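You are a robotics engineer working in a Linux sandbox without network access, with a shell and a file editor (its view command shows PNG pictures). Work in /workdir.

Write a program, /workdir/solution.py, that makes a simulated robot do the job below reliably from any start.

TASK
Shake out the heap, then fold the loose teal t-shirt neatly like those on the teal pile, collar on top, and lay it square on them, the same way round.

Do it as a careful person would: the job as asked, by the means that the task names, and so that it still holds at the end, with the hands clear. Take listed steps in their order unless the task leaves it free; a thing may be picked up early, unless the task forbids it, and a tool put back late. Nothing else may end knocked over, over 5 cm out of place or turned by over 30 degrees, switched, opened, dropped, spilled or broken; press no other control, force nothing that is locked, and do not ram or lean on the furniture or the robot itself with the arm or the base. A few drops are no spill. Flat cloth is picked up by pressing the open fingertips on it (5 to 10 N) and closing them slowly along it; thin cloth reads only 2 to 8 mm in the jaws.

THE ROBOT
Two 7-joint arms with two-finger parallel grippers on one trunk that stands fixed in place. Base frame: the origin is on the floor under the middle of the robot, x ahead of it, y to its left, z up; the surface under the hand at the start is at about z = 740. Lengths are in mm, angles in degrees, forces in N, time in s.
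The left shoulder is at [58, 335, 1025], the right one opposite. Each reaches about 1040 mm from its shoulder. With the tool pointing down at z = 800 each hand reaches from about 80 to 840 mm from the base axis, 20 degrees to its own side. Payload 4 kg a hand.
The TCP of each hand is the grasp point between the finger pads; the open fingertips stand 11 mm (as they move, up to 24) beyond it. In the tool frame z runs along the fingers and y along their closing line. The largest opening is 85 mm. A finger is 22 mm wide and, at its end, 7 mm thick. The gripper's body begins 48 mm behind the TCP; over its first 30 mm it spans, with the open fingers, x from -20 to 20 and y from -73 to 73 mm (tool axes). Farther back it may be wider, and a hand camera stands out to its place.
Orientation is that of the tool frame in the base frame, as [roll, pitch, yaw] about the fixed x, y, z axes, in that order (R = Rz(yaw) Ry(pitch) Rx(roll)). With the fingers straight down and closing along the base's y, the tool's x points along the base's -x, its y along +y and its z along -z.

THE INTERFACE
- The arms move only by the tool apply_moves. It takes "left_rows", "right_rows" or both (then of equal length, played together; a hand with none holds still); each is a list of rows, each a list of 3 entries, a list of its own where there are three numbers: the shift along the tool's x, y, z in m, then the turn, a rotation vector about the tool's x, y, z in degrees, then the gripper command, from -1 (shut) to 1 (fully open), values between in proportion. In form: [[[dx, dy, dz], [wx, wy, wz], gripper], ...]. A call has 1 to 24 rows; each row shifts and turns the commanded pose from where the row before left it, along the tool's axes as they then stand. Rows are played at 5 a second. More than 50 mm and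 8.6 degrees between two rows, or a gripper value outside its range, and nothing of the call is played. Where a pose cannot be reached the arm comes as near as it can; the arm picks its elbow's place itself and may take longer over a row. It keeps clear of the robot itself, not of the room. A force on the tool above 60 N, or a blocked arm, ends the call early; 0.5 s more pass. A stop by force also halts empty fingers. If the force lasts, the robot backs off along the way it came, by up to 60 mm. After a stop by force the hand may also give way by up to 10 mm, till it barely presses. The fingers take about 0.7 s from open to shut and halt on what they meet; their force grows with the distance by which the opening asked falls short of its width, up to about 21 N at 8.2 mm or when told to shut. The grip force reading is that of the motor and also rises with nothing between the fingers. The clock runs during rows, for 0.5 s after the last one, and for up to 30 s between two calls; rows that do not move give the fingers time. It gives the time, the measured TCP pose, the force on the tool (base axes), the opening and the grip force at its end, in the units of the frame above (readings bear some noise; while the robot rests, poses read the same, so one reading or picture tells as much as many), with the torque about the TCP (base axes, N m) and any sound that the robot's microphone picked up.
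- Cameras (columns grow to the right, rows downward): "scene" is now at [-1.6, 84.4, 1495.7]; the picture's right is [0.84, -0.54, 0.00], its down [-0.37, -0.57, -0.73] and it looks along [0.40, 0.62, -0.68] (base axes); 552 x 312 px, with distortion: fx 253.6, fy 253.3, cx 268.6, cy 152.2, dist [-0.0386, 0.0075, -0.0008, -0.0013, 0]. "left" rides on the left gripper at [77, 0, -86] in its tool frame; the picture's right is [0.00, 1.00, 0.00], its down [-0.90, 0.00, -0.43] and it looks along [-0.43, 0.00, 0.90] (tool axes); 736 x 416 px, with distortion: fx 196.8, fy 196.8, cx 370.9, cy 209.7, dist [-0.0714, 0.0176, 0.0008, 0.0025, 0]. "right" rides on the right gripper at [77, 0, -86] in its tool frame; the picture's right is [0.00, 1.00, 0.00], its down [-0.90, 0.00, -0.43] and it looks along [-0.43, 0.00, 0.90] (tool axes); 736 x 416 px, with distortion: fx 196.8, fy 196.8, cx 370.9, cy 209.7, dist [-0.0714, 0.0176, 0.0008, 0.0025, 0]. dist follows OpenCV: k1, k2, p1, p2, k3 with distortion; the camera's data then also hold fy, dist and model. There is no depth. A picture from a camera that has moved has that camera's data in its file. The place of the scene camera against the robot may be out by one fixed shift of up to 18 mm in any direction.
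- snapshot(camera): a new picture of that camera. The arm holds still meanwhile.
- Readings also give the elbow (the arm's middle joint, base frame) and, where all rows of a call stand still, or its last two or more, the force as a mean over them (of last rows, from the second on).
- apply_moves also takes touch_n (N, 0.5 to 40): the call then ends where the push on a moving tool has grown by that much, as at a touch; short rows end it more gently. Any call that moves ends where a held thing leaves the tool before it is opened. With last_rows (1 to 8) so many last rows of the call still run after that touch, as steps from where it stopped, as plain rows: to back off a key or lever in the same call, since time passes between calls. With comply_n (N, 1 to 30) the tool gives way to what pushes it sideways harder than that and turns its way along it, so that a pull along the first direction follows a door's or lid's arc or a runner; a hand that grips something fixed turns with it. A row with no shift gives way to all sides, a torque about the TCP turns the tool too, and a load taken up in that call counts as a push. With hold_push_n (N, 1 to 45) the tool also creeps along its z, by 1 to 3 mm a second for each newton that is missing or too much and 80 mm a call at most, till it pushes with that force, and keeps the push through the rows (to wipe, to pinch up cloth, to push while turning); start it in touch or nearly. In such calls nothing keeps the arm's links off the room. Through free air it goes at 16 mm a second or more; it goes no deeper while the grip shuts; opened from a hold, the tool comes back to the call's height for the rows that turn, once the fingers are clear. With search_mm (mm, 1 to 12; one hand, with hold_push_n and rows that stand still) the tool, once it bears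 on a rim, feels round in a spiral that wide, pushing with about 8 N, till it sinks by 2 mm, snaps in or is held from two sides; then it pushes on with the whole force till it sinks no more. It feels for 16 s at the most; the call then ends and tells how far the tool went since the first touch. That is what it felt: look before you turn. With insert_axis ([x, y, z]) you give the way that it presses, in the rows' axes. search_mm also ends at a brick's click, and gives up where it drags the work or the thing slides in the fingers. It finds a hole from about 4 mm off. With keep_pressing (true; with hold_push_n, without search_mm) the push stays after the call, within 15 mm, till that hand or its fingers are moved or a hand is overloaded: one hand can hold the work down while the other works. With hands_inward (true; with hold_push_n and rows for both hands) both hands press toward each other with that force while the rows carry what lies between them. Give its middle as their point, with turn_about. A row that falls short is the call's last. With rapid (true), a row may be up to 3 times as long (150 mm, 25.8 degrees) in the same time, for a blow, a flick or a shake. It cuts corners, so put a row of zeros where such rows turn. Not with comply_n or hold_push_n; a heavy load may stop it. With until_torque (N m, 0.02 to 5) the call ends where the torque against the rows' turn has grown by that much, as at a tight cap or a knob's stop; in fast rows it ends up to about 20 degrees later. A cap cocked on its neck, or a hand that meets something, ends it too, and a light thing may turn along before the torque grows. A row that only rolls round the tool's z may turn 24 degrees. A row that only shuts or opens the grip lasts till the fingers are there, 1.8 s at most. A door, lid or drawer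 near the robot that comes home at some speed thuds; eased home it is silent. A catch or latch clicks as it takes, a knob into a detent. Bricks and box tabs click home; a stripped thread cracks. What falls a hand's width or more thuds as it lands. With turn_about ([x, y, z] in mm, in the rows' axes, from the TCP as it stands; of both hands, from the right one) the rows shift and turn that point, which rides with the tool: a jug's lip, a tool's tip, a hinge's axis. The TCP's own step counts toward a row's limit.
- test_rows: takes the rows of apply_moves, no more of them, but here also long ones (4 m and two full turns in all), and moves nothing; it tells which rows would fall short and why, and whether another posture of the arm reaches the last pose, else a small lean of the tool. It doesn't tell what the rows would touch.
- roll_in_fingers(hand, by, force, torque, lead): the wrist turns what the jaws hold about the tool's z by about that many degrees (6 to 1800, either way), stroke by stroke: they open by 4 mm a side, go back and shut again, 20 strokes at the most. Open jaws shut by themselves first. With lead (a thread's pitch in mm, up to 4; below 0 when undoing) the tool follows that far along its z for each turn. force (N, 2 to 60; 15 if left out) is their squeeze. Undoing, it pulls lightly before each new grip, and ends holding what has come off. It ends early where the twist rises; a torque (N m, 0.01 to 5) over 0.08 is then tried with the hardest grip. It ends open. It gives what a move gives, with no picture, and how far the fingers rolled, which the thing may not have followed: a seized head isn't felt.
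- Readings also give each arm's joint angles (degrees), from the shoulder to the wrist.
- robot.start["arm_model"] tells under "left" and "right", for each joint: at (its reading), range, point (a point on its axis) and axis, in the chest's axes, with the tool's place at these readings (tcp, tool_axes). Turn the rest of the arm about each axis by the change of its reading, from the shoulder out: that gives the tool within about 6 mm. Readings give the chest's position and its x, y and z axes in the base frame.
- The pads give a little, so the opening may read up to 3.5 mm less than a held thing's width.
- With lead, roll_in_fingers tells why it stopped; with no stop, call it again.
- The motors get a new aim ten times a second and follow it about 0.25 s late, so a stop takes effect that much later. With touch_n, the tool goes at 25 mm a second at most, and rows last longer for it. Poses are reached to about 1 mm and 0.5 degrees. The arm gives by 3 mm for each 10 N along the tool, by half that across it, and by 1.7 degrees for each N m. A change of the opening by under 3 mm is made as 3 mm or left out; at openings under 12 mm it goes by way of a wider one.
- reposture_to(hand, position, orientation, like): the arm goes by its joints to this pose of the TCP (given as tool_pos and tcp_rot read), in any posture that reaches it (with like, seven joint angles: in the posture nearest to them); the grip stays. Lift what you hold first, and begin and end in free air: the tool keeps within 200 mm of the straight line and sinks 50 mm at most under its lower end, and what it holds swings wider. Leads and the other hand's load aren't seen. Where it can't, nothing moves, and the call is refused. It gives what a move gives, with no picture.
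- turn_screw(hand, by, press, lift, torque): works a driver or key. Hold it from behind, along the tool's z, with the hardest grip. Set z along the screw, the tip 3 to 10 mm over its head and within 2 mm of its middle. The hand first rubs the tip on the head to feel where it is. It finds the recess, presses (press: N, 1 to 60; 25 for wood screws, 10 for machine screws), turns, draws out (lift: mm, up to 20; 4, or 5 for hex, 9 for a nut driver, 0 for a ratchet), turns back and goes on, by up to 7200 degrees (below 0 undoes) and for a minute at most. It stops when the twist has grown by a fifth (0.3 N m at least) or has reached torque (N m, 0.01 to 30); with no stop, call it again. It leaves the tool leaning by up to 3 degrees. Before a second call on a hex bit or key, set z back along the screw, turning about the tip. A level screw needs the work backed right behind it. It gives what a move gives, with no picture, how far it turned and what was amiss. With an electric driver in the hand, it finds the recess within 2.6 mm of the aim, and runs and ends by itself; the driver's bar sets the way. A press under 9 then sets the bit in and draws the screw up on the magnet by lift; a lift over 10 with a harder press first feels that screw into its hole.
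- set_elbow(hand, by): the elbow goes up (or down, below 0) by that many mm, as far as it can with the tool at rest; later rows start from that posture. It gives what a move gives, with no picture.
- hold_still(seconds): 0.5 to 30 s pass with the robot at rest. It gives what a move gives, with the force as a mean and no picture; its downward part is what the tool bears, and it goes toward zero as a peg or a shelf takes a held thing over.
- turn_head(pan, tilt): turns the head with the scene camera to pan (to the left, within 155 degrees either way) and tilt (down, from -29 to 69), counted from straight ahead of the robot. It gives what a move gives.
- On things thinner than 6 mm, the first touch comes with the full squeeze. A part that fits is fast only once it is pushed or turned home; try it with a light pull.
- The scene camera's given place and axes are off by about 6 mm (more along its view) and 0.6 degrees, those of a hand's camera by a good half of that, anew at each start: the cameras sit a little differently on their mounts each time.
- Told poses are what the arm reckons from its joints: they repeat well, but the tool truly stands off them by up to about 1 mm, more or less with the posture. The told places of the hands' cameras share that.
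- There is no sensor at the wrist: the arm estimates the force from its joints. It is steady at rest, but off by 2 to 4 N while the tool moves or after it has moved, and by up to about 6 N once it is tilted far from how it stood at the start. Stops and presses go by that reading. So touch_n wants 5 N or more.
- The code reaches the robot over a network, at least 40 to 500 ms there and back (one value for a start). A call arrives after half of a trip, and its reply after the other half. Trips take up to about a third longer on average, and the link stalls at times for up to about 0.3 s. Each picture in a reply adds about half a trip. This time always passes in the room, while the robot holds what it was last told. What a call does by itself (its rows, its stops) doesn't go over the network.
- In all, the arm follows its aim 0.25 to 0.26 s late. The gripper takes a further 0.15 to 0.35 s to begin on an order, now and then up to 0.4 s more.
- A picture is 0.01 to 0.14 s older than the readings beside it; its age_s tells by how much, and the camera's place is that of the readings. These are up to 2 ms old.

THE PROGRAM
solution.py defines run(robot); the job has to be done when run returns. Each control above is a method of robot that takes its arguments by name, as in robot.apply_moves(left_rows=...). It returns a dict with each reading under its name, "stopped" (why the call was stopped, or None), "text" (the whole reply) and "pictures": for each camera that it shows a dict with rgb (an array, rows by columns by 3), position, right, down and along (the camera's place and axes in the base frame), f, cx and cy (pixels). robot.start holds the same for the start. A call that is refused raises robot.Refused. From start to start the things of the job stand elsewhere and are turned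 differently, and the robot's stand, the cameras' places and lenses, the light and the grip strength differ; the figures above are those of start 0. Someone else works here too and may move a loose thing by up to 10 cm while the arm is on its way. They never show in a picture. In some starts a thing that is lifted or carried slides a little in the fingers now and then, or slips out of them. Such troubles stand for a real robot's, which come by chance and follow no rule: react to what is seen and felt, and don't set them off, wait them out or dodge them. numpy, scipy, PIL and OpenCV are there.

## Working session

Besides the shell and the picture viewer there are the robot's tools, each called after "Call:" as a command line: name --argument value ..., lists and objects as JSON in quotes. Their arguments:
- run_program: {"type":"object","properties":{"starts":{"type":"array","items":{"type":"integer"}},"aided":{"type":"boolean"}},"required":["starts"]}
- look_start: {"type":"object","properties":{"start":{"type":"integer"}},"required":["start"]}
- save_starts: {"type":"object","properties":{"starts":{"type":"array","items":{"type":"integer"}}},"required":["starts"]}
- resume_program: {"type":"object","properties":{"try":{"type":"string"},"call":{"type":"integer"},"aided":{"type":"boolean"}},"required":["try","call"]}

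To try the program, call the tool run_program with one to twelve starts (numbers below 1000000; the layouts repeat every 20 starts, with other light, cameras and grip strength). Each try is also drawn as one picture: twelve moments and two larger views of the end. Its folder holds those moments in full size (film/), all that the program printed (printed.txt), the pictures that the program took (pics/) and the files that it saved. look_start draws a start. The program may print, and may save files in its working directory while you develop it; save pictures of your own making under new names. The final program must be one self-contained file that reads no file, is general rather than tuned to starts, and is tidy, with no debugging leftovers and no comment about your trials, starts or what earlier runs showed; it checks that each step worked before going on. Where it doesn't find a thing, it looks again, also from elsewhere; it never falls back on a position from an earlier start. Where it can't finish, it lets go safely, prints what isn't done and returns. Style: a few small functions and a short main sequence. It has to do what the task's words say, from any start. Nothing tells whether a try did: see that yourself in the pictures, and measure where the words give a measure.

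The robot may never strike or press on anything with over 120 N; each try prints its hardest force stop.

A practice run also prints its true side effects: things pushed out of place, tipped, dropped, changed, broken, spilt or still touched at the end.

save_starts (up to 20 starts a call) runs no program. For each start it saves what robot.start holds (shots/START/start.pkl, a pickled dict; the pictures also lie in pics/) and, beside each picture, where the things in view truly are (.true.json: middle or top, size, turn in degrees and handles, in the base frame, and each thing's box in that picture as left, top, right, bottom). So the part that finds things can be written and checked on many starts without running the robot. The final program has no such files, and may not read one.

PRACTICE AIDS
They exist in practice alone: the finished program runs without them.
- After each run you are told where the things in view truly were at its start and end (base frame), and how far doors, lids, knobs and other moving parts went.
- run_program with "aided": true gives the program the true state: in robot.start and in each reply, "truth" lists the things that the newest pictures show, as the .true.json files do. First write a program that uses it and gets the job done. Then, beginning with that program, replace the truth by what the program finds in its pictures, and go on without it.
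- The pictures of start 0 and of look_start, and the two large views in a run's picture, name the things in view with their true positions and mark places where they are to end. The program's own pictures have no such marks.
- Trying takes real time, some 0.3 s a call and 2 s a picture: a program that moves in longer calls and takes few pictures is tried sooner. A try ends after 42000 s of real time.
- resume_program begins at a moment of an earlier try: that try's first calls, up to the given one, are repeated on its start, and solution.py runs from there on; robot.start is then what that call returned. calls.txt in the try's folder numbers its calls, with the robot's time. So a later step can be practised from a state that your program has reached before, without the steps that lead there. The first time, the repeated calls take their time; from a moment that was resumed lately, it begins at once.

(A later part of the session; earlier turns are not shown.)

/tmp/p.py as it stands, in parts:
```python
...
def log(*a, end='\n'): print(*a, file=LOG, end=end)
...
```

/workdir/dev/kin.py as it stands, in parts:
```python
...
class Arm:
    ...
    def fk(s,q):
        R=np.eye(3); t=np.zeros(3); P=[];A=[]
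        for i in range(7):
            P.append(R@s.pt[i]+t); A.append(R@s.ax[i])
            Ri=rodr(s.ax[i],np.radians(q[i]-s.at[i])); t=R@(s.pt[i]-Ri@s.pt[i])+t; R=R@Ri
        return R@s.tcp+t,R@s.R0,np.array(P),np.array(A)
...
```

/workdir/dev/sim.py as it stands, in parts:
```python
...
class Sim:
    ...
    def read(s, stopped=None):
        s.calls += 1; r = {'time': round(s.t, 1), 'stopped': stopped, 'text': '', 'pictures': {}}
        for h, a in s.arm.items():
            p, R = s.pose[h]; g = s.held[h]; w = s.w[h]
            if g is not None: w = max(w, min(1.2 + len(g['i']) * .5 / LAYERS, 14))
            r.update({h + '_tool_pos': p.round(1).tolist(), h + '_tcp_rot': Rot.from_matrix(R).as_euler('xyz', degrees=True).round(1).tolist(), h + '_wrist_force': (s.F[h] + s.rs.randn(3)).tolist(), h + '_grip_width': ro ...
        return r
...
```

View /tmp/a.jpg

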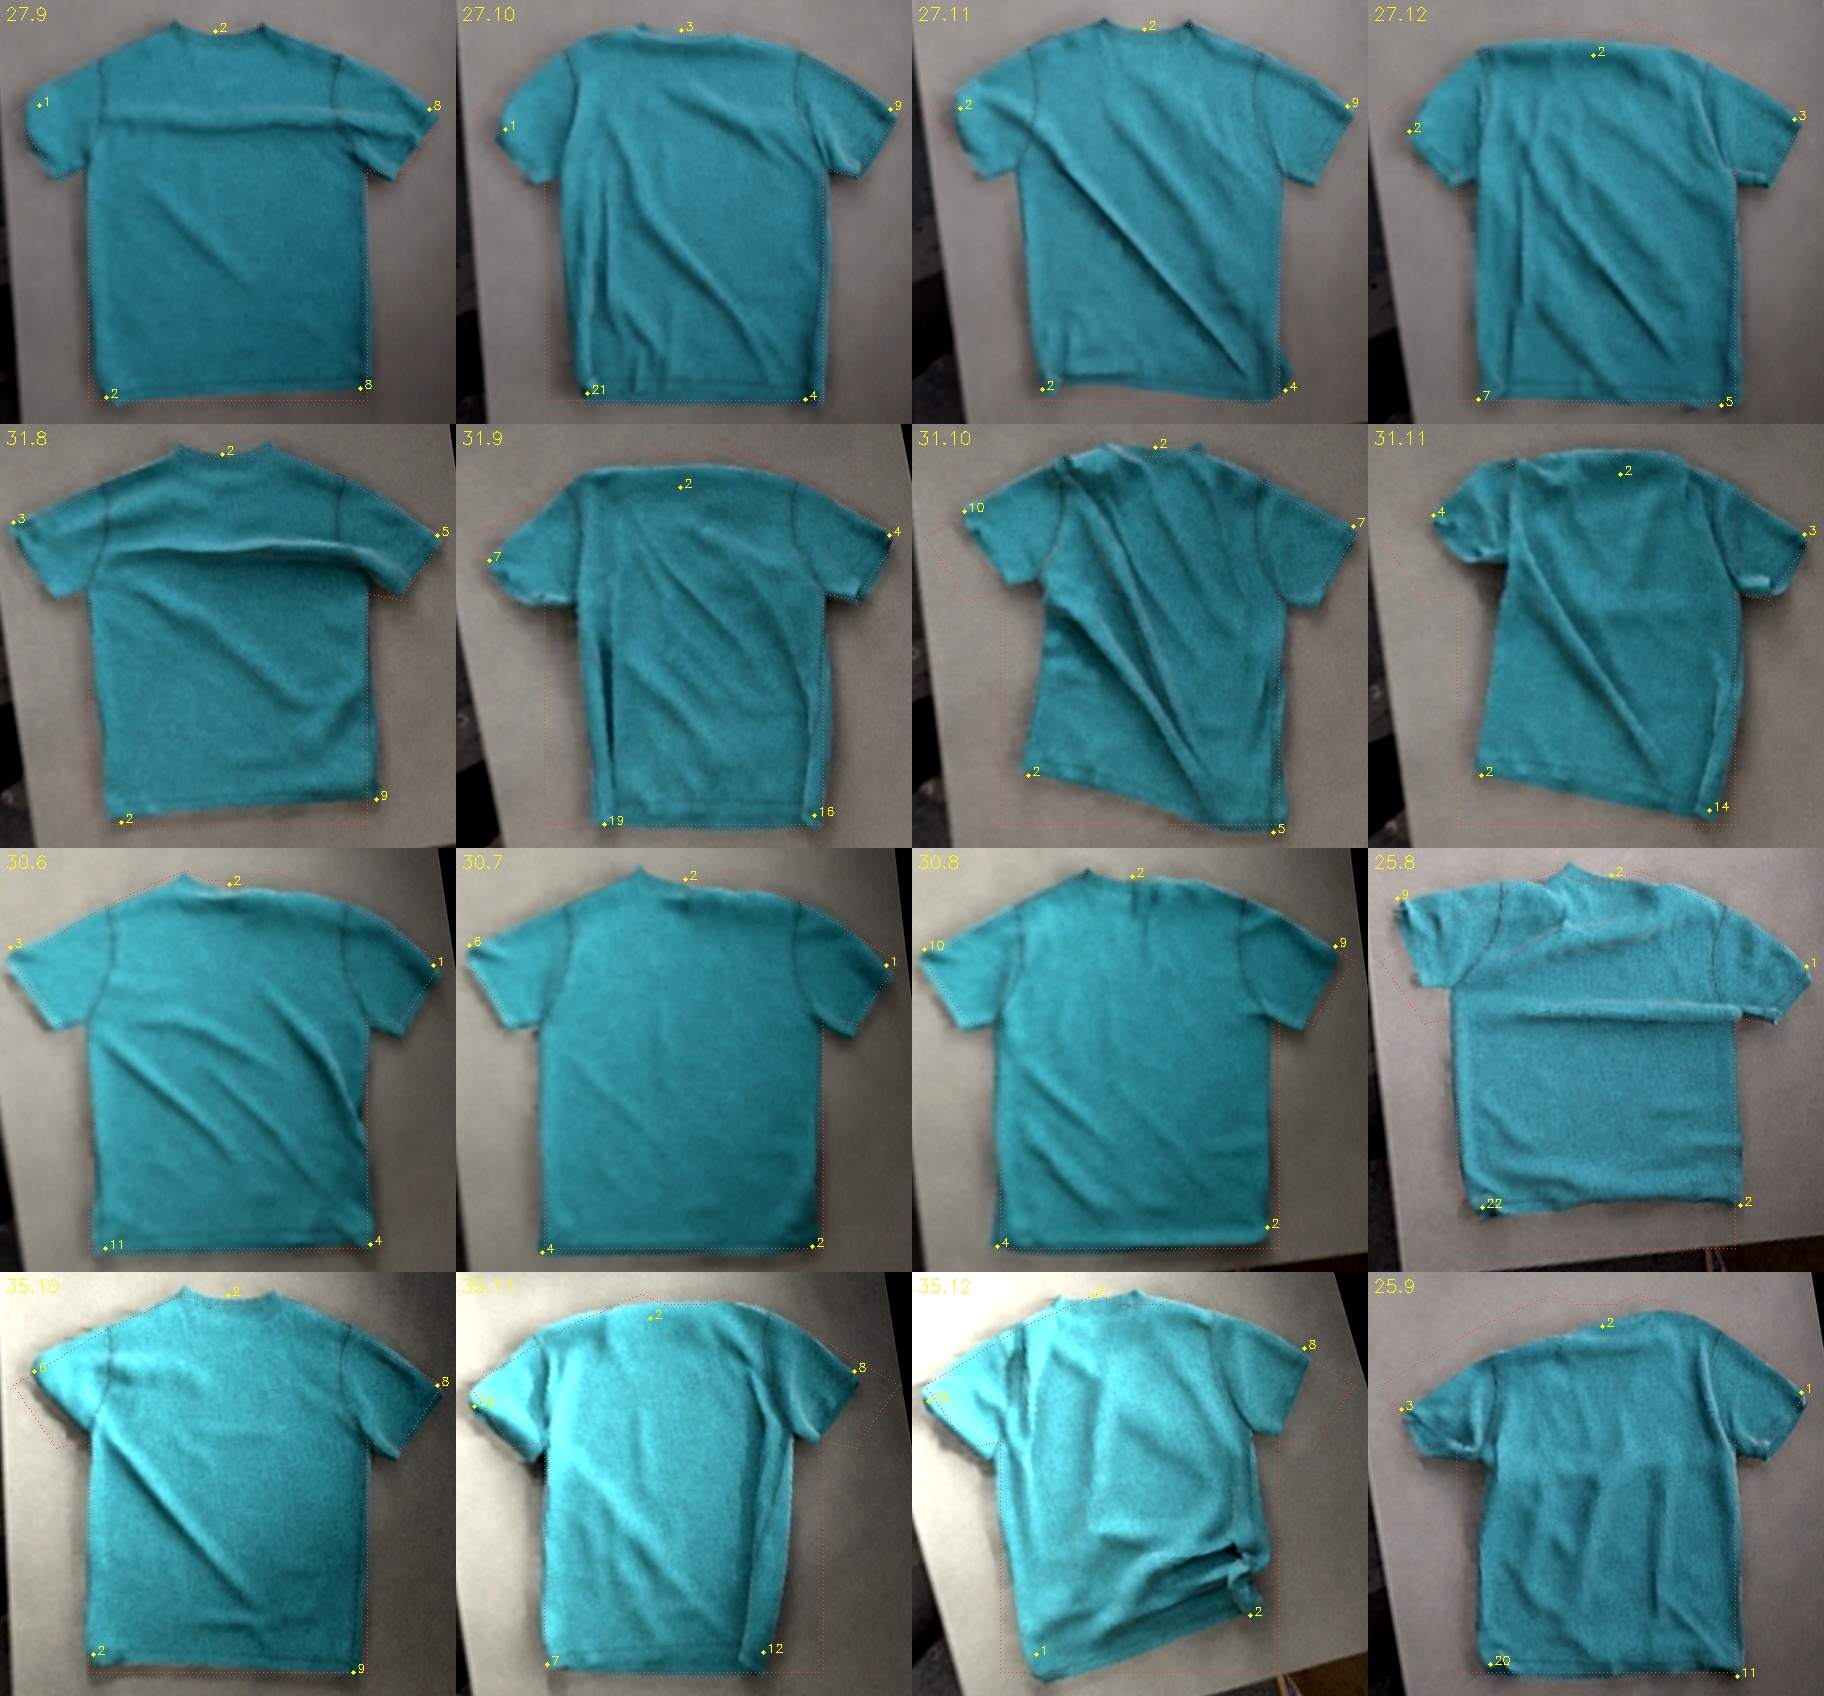

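```bash
cd /workdir/dev
cat > hp.py <<'E'
import sys,re,numpy as np,tv
m=tv.m; run=sys.argv[1]
def arms(l): return [(np.array(list(map(float,a.split()))),np.array(list(map(float,f.split()))),float(w)) for a,f,w in re.findall(r'\| [LR] (\S+ \S+ \S+) F (\S+ \S+ \S+) w (\S+)',l)]
for s in sys.argv[2:]:
    L=[l for l in open(f'/workdir/runs/{run}_start{s}/log.txt') if 'NOTE' not in l]; o=s+' '
    for tag,nth in (('## strip',-1),('## packet',-1)):
        I=[i for i,l in enumerate(L) if l.startswith(tag)]
        if not I: continue
        i=I[nth]; C=[arms(l) for l in L[i+1:i+9] if len(arms(l))==2]
        if len(C)<5: continue
        o+=' | '+tag[3:6]+' '+' '.join('%s F%2.0f>%2.0f z%.0f w%.1f/%.1f'%('LR'[h],C[1][h][1][2]-C[0][h][1][2],C[2][h][1][2]-C[0][h][1][2],C[2][h][0][2]-740,C[2][h][2],C[4][h][2]) for h in (0,1))
    print(o)
E
python hp.py 013 24 25 26 27 28 29 30 31 32 33 34; sed -i 's/## work/## packet/' /dev/null; python hp.py 012 13 17 19 20 21 23 | cut -c1-70
```

```text
24  | str L F 0> 4 z27 w5.5/5.2 R F 0> 3 z28 w4.1/4.1 | pac L F 2> 9 z30 w6.3/5.2 R F 0> 3 z31 w4.8/4.8
25  | str L F-2> 1 z29 w3.7/3.7 R F 2> 1 z29 w4.0/4.0 | pac L F 1>11 z33 w7.1/6.5 R F 0> 7 z34 w6.8/6.5
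26  | str L F 0> 0 z27 w0.0/48.0 R F 0>-1 z29 w4.0/48.8
27  | str L F-1> 3 z27 w2.9/2.9 R F 0> 6 z28 w2.9/2.9 | pac L F 0> 7 z29 w3.2/2.9 R F 2> 5 z31 w5.5/4.3
28  | str L F 0> 4 z29 w3.6/3.2 R F 1> 3 z28 w2.0/2.0 | pac L F 1> 2 z28 w4.0/4.0 R F 0> 6 z31 w4.0/4.0
29  | str L F 1> 0 z28 w1.7/1.7 R F-1> 2 z29 w6.1/5.5 | pac L F 0> 5 z28 w4.1/4.1 R F 2> 5 z32 w4.3/3.5
30  | str L F 2> 4 z27 w2.2/2.2 R F 1> 3 z27 w3.7/3.7 | pac L F 0> 4 z28 w3.7/2.2 R F 2> 4 z32 w5.9/4.4
31  | str L F 0> 4 z28 w4.3/4.0 R F 1> 3 z30 w5.9/5.2 | pac L F-1> 8 z32 w8.5/6.8 R F 0> 6 z32 w6.8/4.9
32  | str L F-1> 4 z30 w2.8/2.3 R F 2> 4 z31 w2.3/2.3
33  | str L F 3> 5 z28 w3.1/3.1 R F-1> 2 z28 w3.8/3.8 | pac L F 1> 7 z30 w4.9/4.5 R F 3> 8 z32 w6.6/5.9
34  | str L F 1> 2 z28 w3.3/3.0 R F 0> 3 z28 w3.7/3.7 | pac L F 1> 4 z28 w3.0/3.0 R F 0>-1 z28 w2.2/2.2
13  | str L F 1> 3 z28 w4.0/3.6 R F 1> 1 z28 w3.6/3.6
17  | str L F 2> 2 z29 w3.6/3.6 R F 2>-1 z28 w5.6/5.6
19  | str L F-1> 3 z28 w3.5/3.3 R F 2> 3 z30 w2.9/2.9
20  | str L F 2> 4 z27 w2.8/2.8 R F-1> 2 z28 w4.4/4.4
21  | str L F 0> 1 z28 w3.2/3.2 R F 0> 2 z29 w3.2/2.9
23  | str L F 2> 6 z28 w4.3/4.0 R F 0> 5 z29 w4.8/4.8sed: couldn't edit /dev/null: not a regular file
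```

```bash
cd /workdir/dev; python - <<'E'
import cv2,glob,numpy as np,re
R=[]
for s in (24,25,27,28,30,31):
    d=f'/workdir/runs/013_start{s}'; F=sorted(f for f in glob.glob(d+'/pics/*.png') if '/000_' not in f)
    sc=[i for i,f in enumerate(F) if 'scene' in f][0]; c=[i for i,f in enumerate(F) if 'right' in f]
    ims=[cv2.imread(F[sc-2])[150:350,230:510],cv2.imread(F[sc-1])[150:350,230:510],cv2.imread(F[c[0]])[0:416,60:676],cv2.imread(F[sc])[60:260,100:380]]
    ims=[cv2.resize(i,(448,320),interpolation=cv2.INTER_CUBIC) for i in ims]; cv2.putText(ims[0],str(s),(4,20),0,.7,(0,255,255),2); R.append(np.hstack(ims))
cv2.imwrite('/tmp/a.jpg',np.vstack(R))
E
```

```text
(no output)
```

View /tmp/a.jpg

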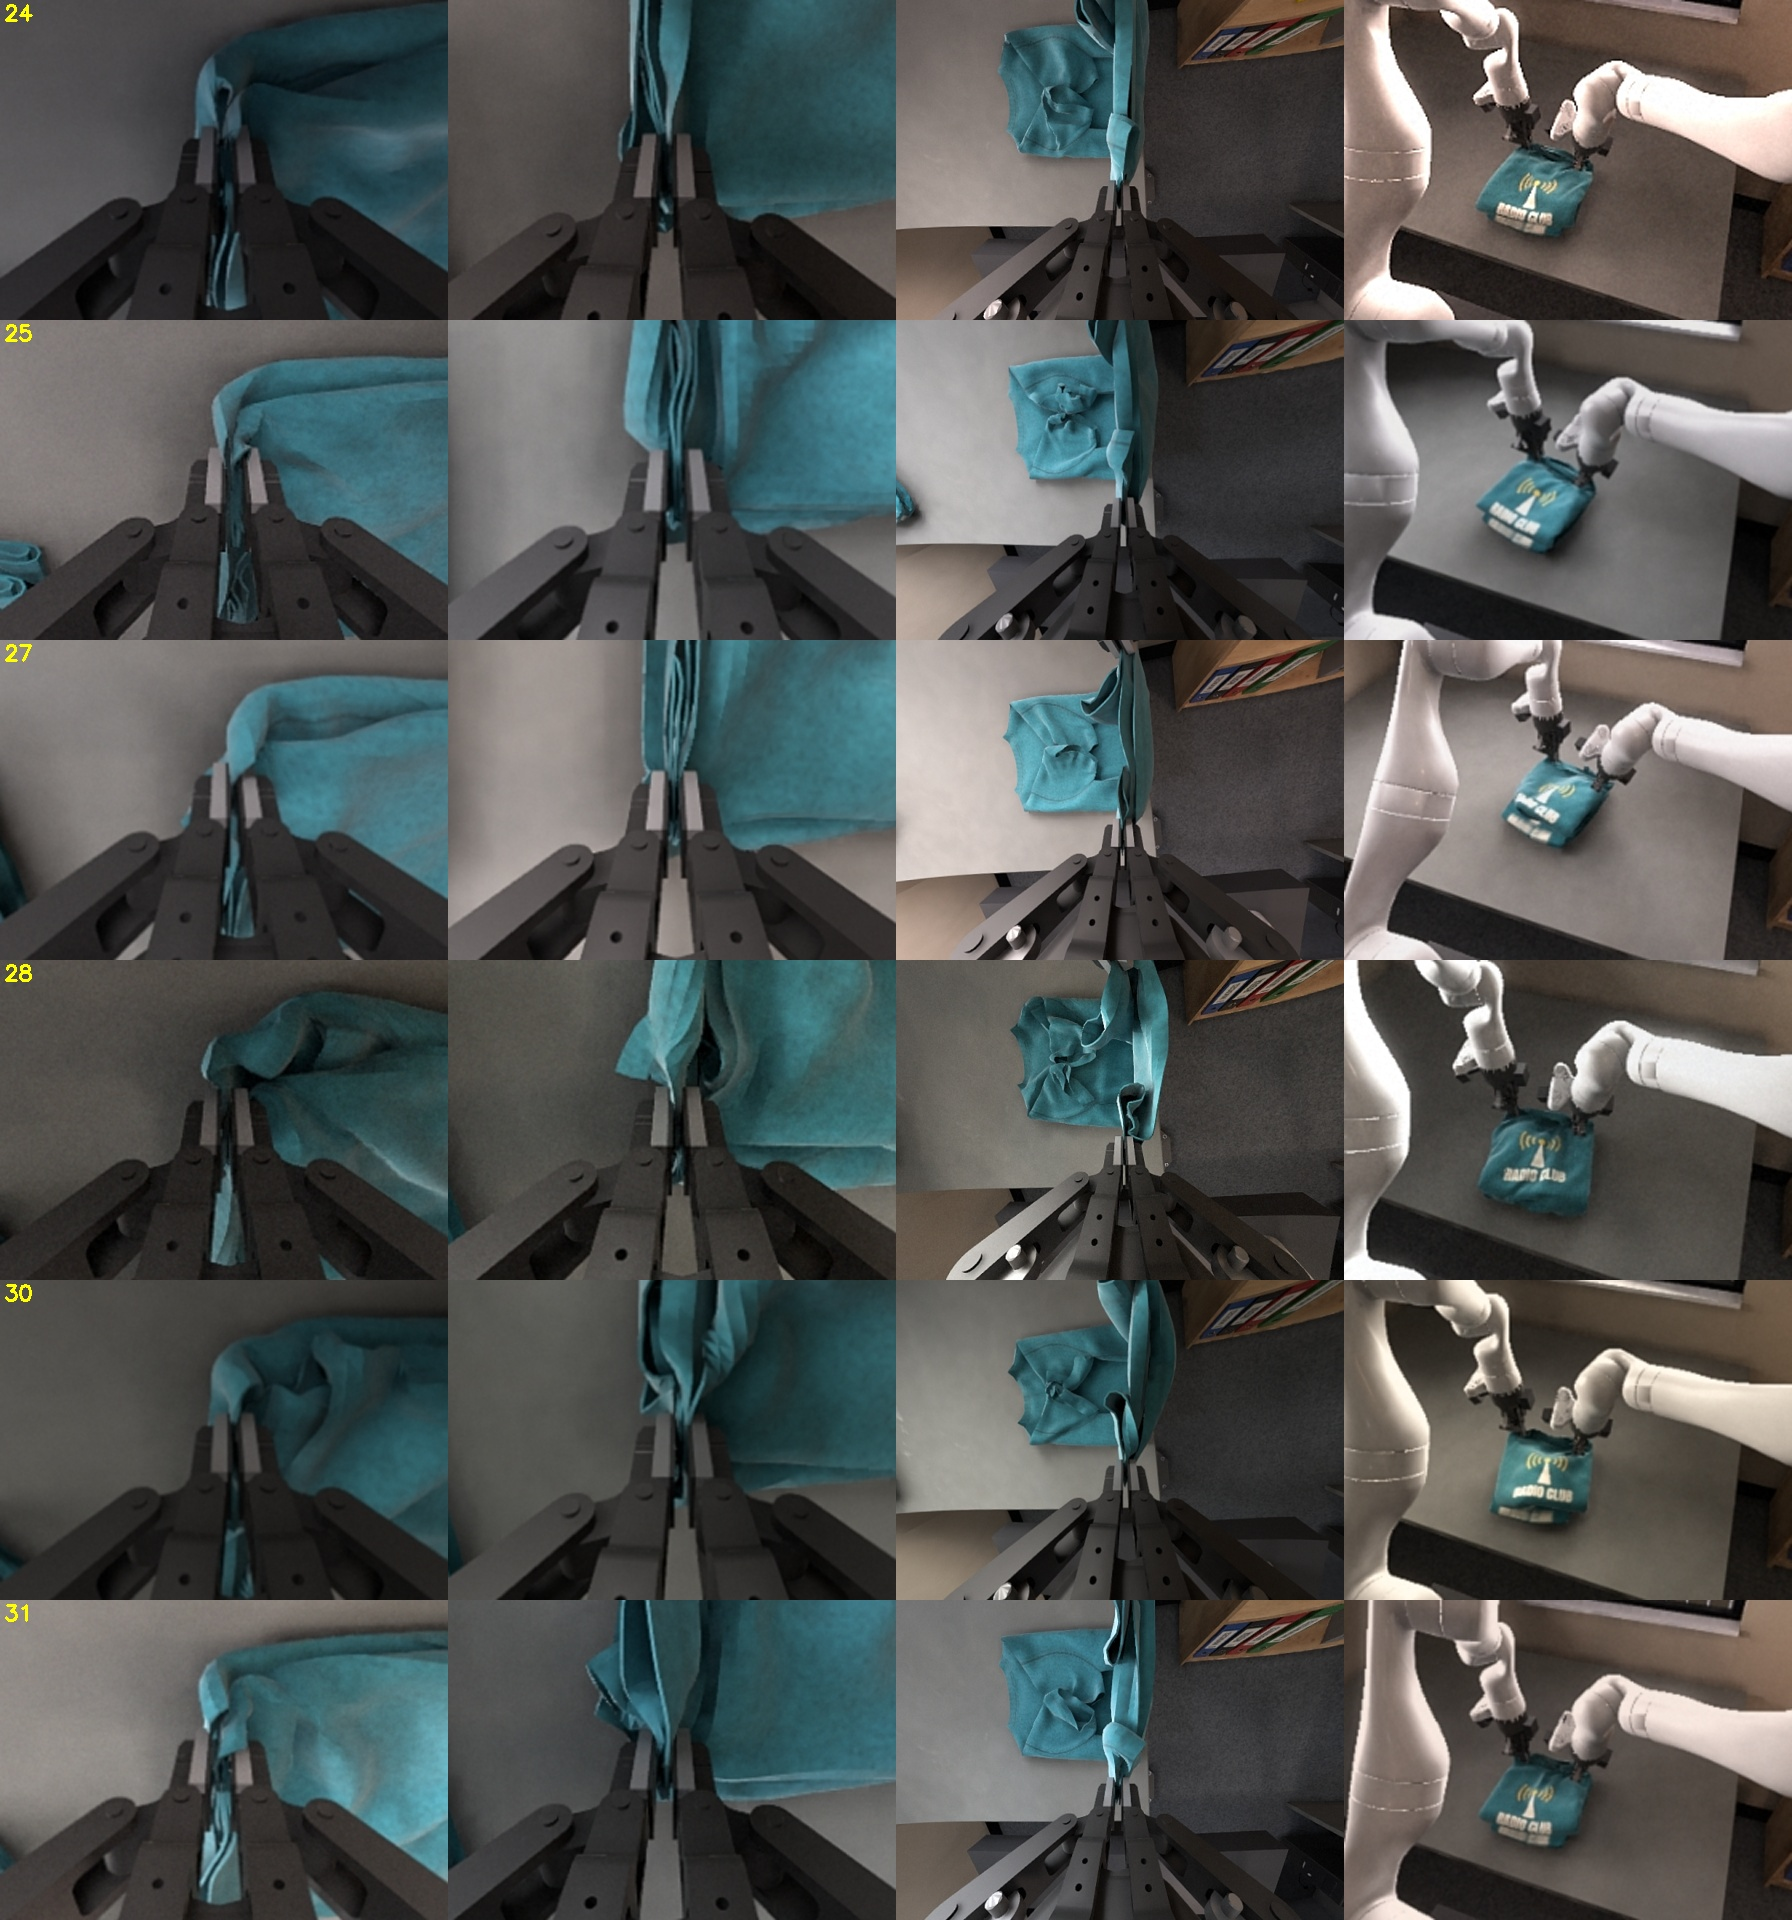

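```bash
cd /workdir/dev
cat > ln.py <<'E'
import sys,re,numpy as np
from kin import Arm
run=sys.argv[1]; A={h:Arm(h,[0]*7) for h in ('left','right')}
for s in sys.argv[2:]:
    L=[l for l in open(f'/workdir/runs/{run}_start{s}/log.txt') if 'NOTE' not in l] if run!='L' else [l for l in open(f'/tmp/sim/start{s}/log.txt')]
    for tag in ('## strip','## packet'):
        I=[i for i,l in enumerate(L) if l.startswith(tag)]
        if not I: continue
        o=[]
        for l in L[I[-1]+1:]:
            if l.startswith('## release'): break
            Q=re.findall(r'q ((?:-?\d+ ){7})',l)
            if len(Q)==2:
                P=[A[h].fk(np.array(q.split(),float))[:2] for h,q in zip(A,Q)]; b=(P[0][0]+20*P[0][1][:,2]-P[1][0]-20*P[1][1][:,2])[:2]; b/=np.linalg.norm(b); n=np.array([b[1],-b[0]])
                o.append(' '.join('%s%+3.0f/%+3.0f'%(h,np.degrees(np.arcsin(R[:2,2]@b)),np.degrees(np.arcsin(R[:2,2]@n))) for h,(p,R) in zip('LR',P)))
        print(s,tag[3:6],' > '.join(o[3:]))
E
python ln.py 013 24 25 28 31 33
```

```text
24 str L +0/ -8 R+17/ -6 > L+11/+33 R +5/ -7 > L +1/+20 R +8/ -4 > L -1/+15 R +6/ -3
24 pac L -0/ +8 R+20/ +6 > L +0/+23 R+14/ -7 > L -9/-22 R+11/ +3 > L -3/ -1 R+16/+14
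25 str L -0/-13 R+20/-13 > L +8/+32 R +5/-10 > L +2/+20 R +9/ -7 > L -5/+15 R +6/ -3
25 pac L -4/ +8 R+19/ +9 > L +1/+27 R+12/ -7 > L -8/-11 R+19/ +3 > L -3/ +0 R+20/+10
28 str L -4/-12 R+21/-10 > L -0/+34 R -2/-12 > L -5/+20 R+11/ -7 > L-10/+12 R+11/ -3
28 pac L -4/ +8 R+19/ +9 > L +1/+26 R+11/ -7 > L -5/-29 R +7/ +4 > L -2/ -1 R+15/+19
31 str L -6/-11 R+14/-14 > L +5/+33 R +3/-10 > L -2/+22 R +8/ -4 > L -8/+13 R +9/ -4
31 pac L -4/ +8 R+16/ +8 > L -3/+20 R+11/ -4 > L -7/-24 R +9/ +4 > L -3/ -2 R+17/+16
33 str L +1/ -7 R+19/ -7 > L +6/+34 R +2/-12 > L +2/+19 R+15/ -6 > L -8/+13 R +9/ -1
33 pac L -4/ +7 R+16/ +9 > L -0/+22 R+11/ -7 > L -6/-24 R+10/ +5 > L -3/ -0 R+18/+14
```

```bash
cd /workdir/dev
for n in 25 27 32; do grep -B3 -A1 'held thing' ../runs/013_start$n/log.txt | sed -E 's/real [0-9]+ //; s/ q( -?[0-9]+){7}//g' | cut -c1-150; echo; done; for n in 24 25 26 27 28 29 30 31 32 33 34 35; do python - <<E
import re,numpy as np
L=open('../runs/013_start$n/log.txt').read()
w=[float(x) for l in L.split('\n') if re.match(r'c\d+  1 real',l) for x in re.findall(r' w (\S+)',l)]
print($n,'real %.1f h'%(sum(map(int,re.findall(r'real (\d+)',L)))/3600),'t',re.findall(r' t (\d+)',L)[-1],'flat at',re.findall(r' t (\d+)',L[:L.find('FLAT')])[-1],'w quartiles',np.percentile(w,[10,25,50,75]).round(1))
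E
done; ls -l --time-style=+%H:%M ../runs/013_start35/ | grep -E 'film.png|solution'
```

```text
c149  2 dt 2.6 t 343 | L 469 199 757 F 0 0 0 w 85.2 
c150  20 dt 4.8 t 348 | L 519 607 767 F 2 -11 20 w 87.7 
c151  1 dt 1.5 t 349 | L 520 594 751 F 0 -1 4 w 85.9 
   NOTE stopped in row 1 (left hand): the held thing left the tool; the commanded pose is now the measured one
c152  1 dt 1.0 t 350 | L 527 580 757 F 0 0 0 w 85.2 

c160  22 dt 5.1 t 350 | L 574 634 768 F 4 -11 16 w 86.7 
c161  1 dt 0.7 t 351 | L 573 634 767 F -6 11 28 w 86.7 
c162  3 dt 0.9 t 352 | L 575 620 830 F 0 -3 1 w 85.3 
   NOTE stopped in row 2 (left hand): the held thing left the tool; the commanded pose is now the measured one
c163  2 dt 1.8 t 354 | L 573 633 907 F 0 0 1 w 85.3 

c50  11 dt 3.1 t 110 | L 703 370 1288 F 2 0 0 w 2.1 | R 706 6 1248 F 1 0 0 w 1.2 
c51  8 dt 3.0 t 113 | L 705 370 1290 F 0 0 0 w 2.1 | R 704 7 1246 F 1 0 -1 w 0.7 
c52  17 dt 1.8 t 114 | L 833 366 1237 F 0 1 0 w 2.1 | R 887 8 1191 F 1 -3 0 w 0.0 
   NOTE stopped in row 5 (right hand): the held thing left the tool; the commanded pose is now the measured one
c53  12 dt 3.3 t 118 | L 340 369 773 F 0 1 2 w 2.1 | R 392 14 773 F -1 1 -1 w 0.0 

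24 real 2.8 h t 309 flat at 151 w quartiles [2.2 2.2 3.7 5.2]
25 real 2.9 h t 355 flat at 226 w quartiles [2.5 2.8 3.1 4. ]
26 real 2.9 h t 362 flat at 304 w quartiles [0.  2.  2.8 3.3]
27 real 2.9 h t 357 flat at 235 w quartiles [2.4 2.9 3.2 3.5]
28 real 2.7 h t 346 flat at 192 w quartiles [2.3 2.9 3.4 4.3]
29 real 2.5 h t 318 flat at 192 w quartiles [2.  2.3 3.4 4.1]
30 real 2.5 h t 284 flat at 133 w quartiles [ 2.2  3.   3.7 35.4]
31 real 2.8 h t 369 flat at 238 w quartiles [2.3 2.9 3.6 5.2]
32 real 2.5 h t 308 flat at 245 w quartiles [2.1 2.1 2.3 2.3]
33 real 2.8 h t 360 flat at 201 w quartiles [2.1 2.8 3.5 4.5]
34 real 2.9 h t 403 flat at 248 w quartiles [2.2 2.2 3.3 4.2]
35 real 3.2 h t 438 flat at 438 w quartiles [2.8 2.8 3.1 3.6]
-rw-r--r-- 1 agent agent 1423491 00:00 film.png
-rw-r--r-- 1 agent agent   45667 08:54 solution.py
```

View /workdir/runs/013_start25/film.png

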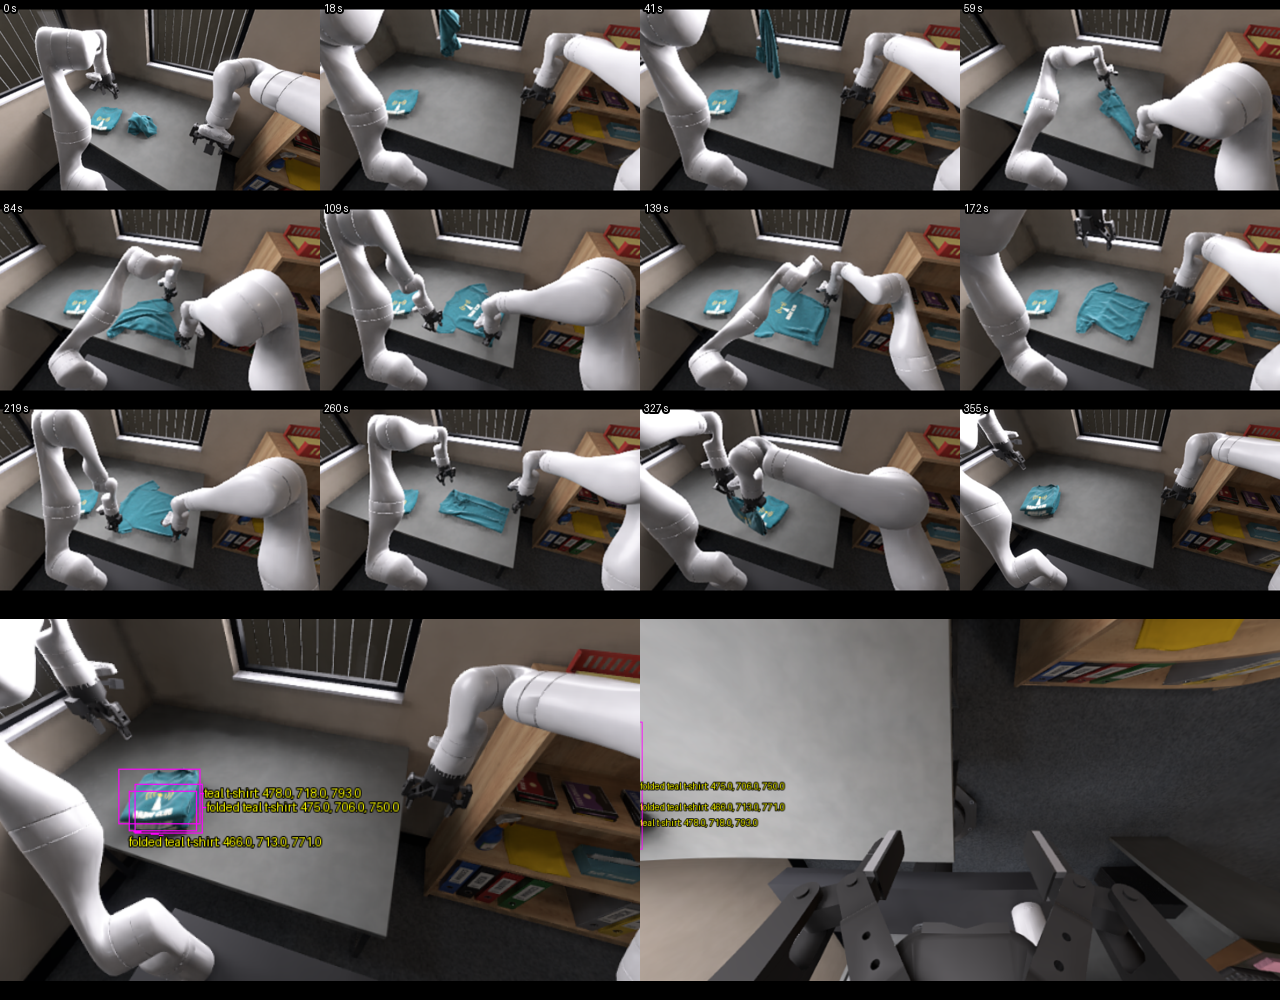

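```bash
cd /workdir/dev; python - <<'E'
import re,numpy as np,glob
from kin import Arm
A=Arm('left',[0]*7)
for run,S in (('013',(24,25,27,28,29,30,31,33,34)),('012',(13,17,19,20,21,23))):
  for s in S:
    L=open(f'../runs/{run}_start{s}/log.txt').read().split('\n'); o=[]
    for i,l in enumerate(L):
        m=re.match(r'c\d+  (\d+) real.*?\| L (\S+ \S+ \S+) F (\S+ \S+ \S+) w (\S+) q (.*)$',l)
        if m and '| R' not in l and float(m[4])>84 and int(m[2].split()[2])<775 and int(m[1])>=6:
            p,R=A.fk(np.array(m[5].split(),float))[:2]; o.append('%s F %s w%s lean %s'%(m[2],m[3],m[4],np.degrees(np.arcsin(R[:2,2])).round().astype(int)))
    print(s,' || '.join(o)[:200])
E
```

```text
24 446 513 756 F 1 2 0 w85.1 lean [0 0] || 459 684 758 F 1 -3 5 w85.5 lean [1 6]
25 526 468 757 F -1 2 2 w85.2 lean [0 1] || 519 607 767 F 2 -11 20 w87.7 lean [-2  5]
27 592 468 759 F -1 2 2 w85.3 lean [1 0] || 574 634 768 F 4 -11 16 w86.7 lean [-2  5]
28 434 466 756 F -1 0 0 w85.2 lean [0 0] || 452 701 759 F -2 -4 5 w85.5 lean [2 5]
29 460 513 758 F 0 0 -1 w85.3 lean [1 0] || 481 685 766 F -1 -14 16 w86.1 lean [0 5]
30 435 488 758 F -1 2 -1 w85.1 lean [0 1] || 428 688 763 F 0 -9 10 w85.8 lean [2 6]
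31 451 469 759 F 1 1 -1 w85.1 lean [-1  0] || 452 656 756 F 0 -2 -1 w85.1 lean [0 5]
33 456 470 757 F -2 1 -4 w85.0 lean [0 1] || 464 661 764 F -2 -10 11 w85.8 lean [0 5]
34 617 471 757 F 0 0 -1 w84.7 lean [ 0 -1] || 578 625 758 F 0 -2 0 w85.1 lean [-3  5]
13 443 464 754 F -1 1 1 w85.1 lean [0 0] || 458 662 760 F -2 -3 5 w86.1 lean [1 5]
17 446 462 753 F 1 0 0 w85.3 lean [0 0] || 451 604 757 F 0 -4 1 w85.3 lean [0 7]
19 443 464 754 F 1 -1 0 w85.1 lean [0 0] || 453 618 764 F -1 -11 14 w84.7 lean [0 6]
20 534 457 754 F 1 0 2 w85.2 lean [1 0] || 530 740 754 F 2 0 0 w85.2 lean [-3  5]
21 419 459 758 F 1 1 0 w85.1 lean [-1  0] || 424 704 757 F 1 -1 0 w85.1 lean [2 6]
23 517 485 754 F 0 0 -2 w85.2 lean [ 0 -1] || 510 737 766 F 1 -12 14 w86.8 lean [-2  5]
```

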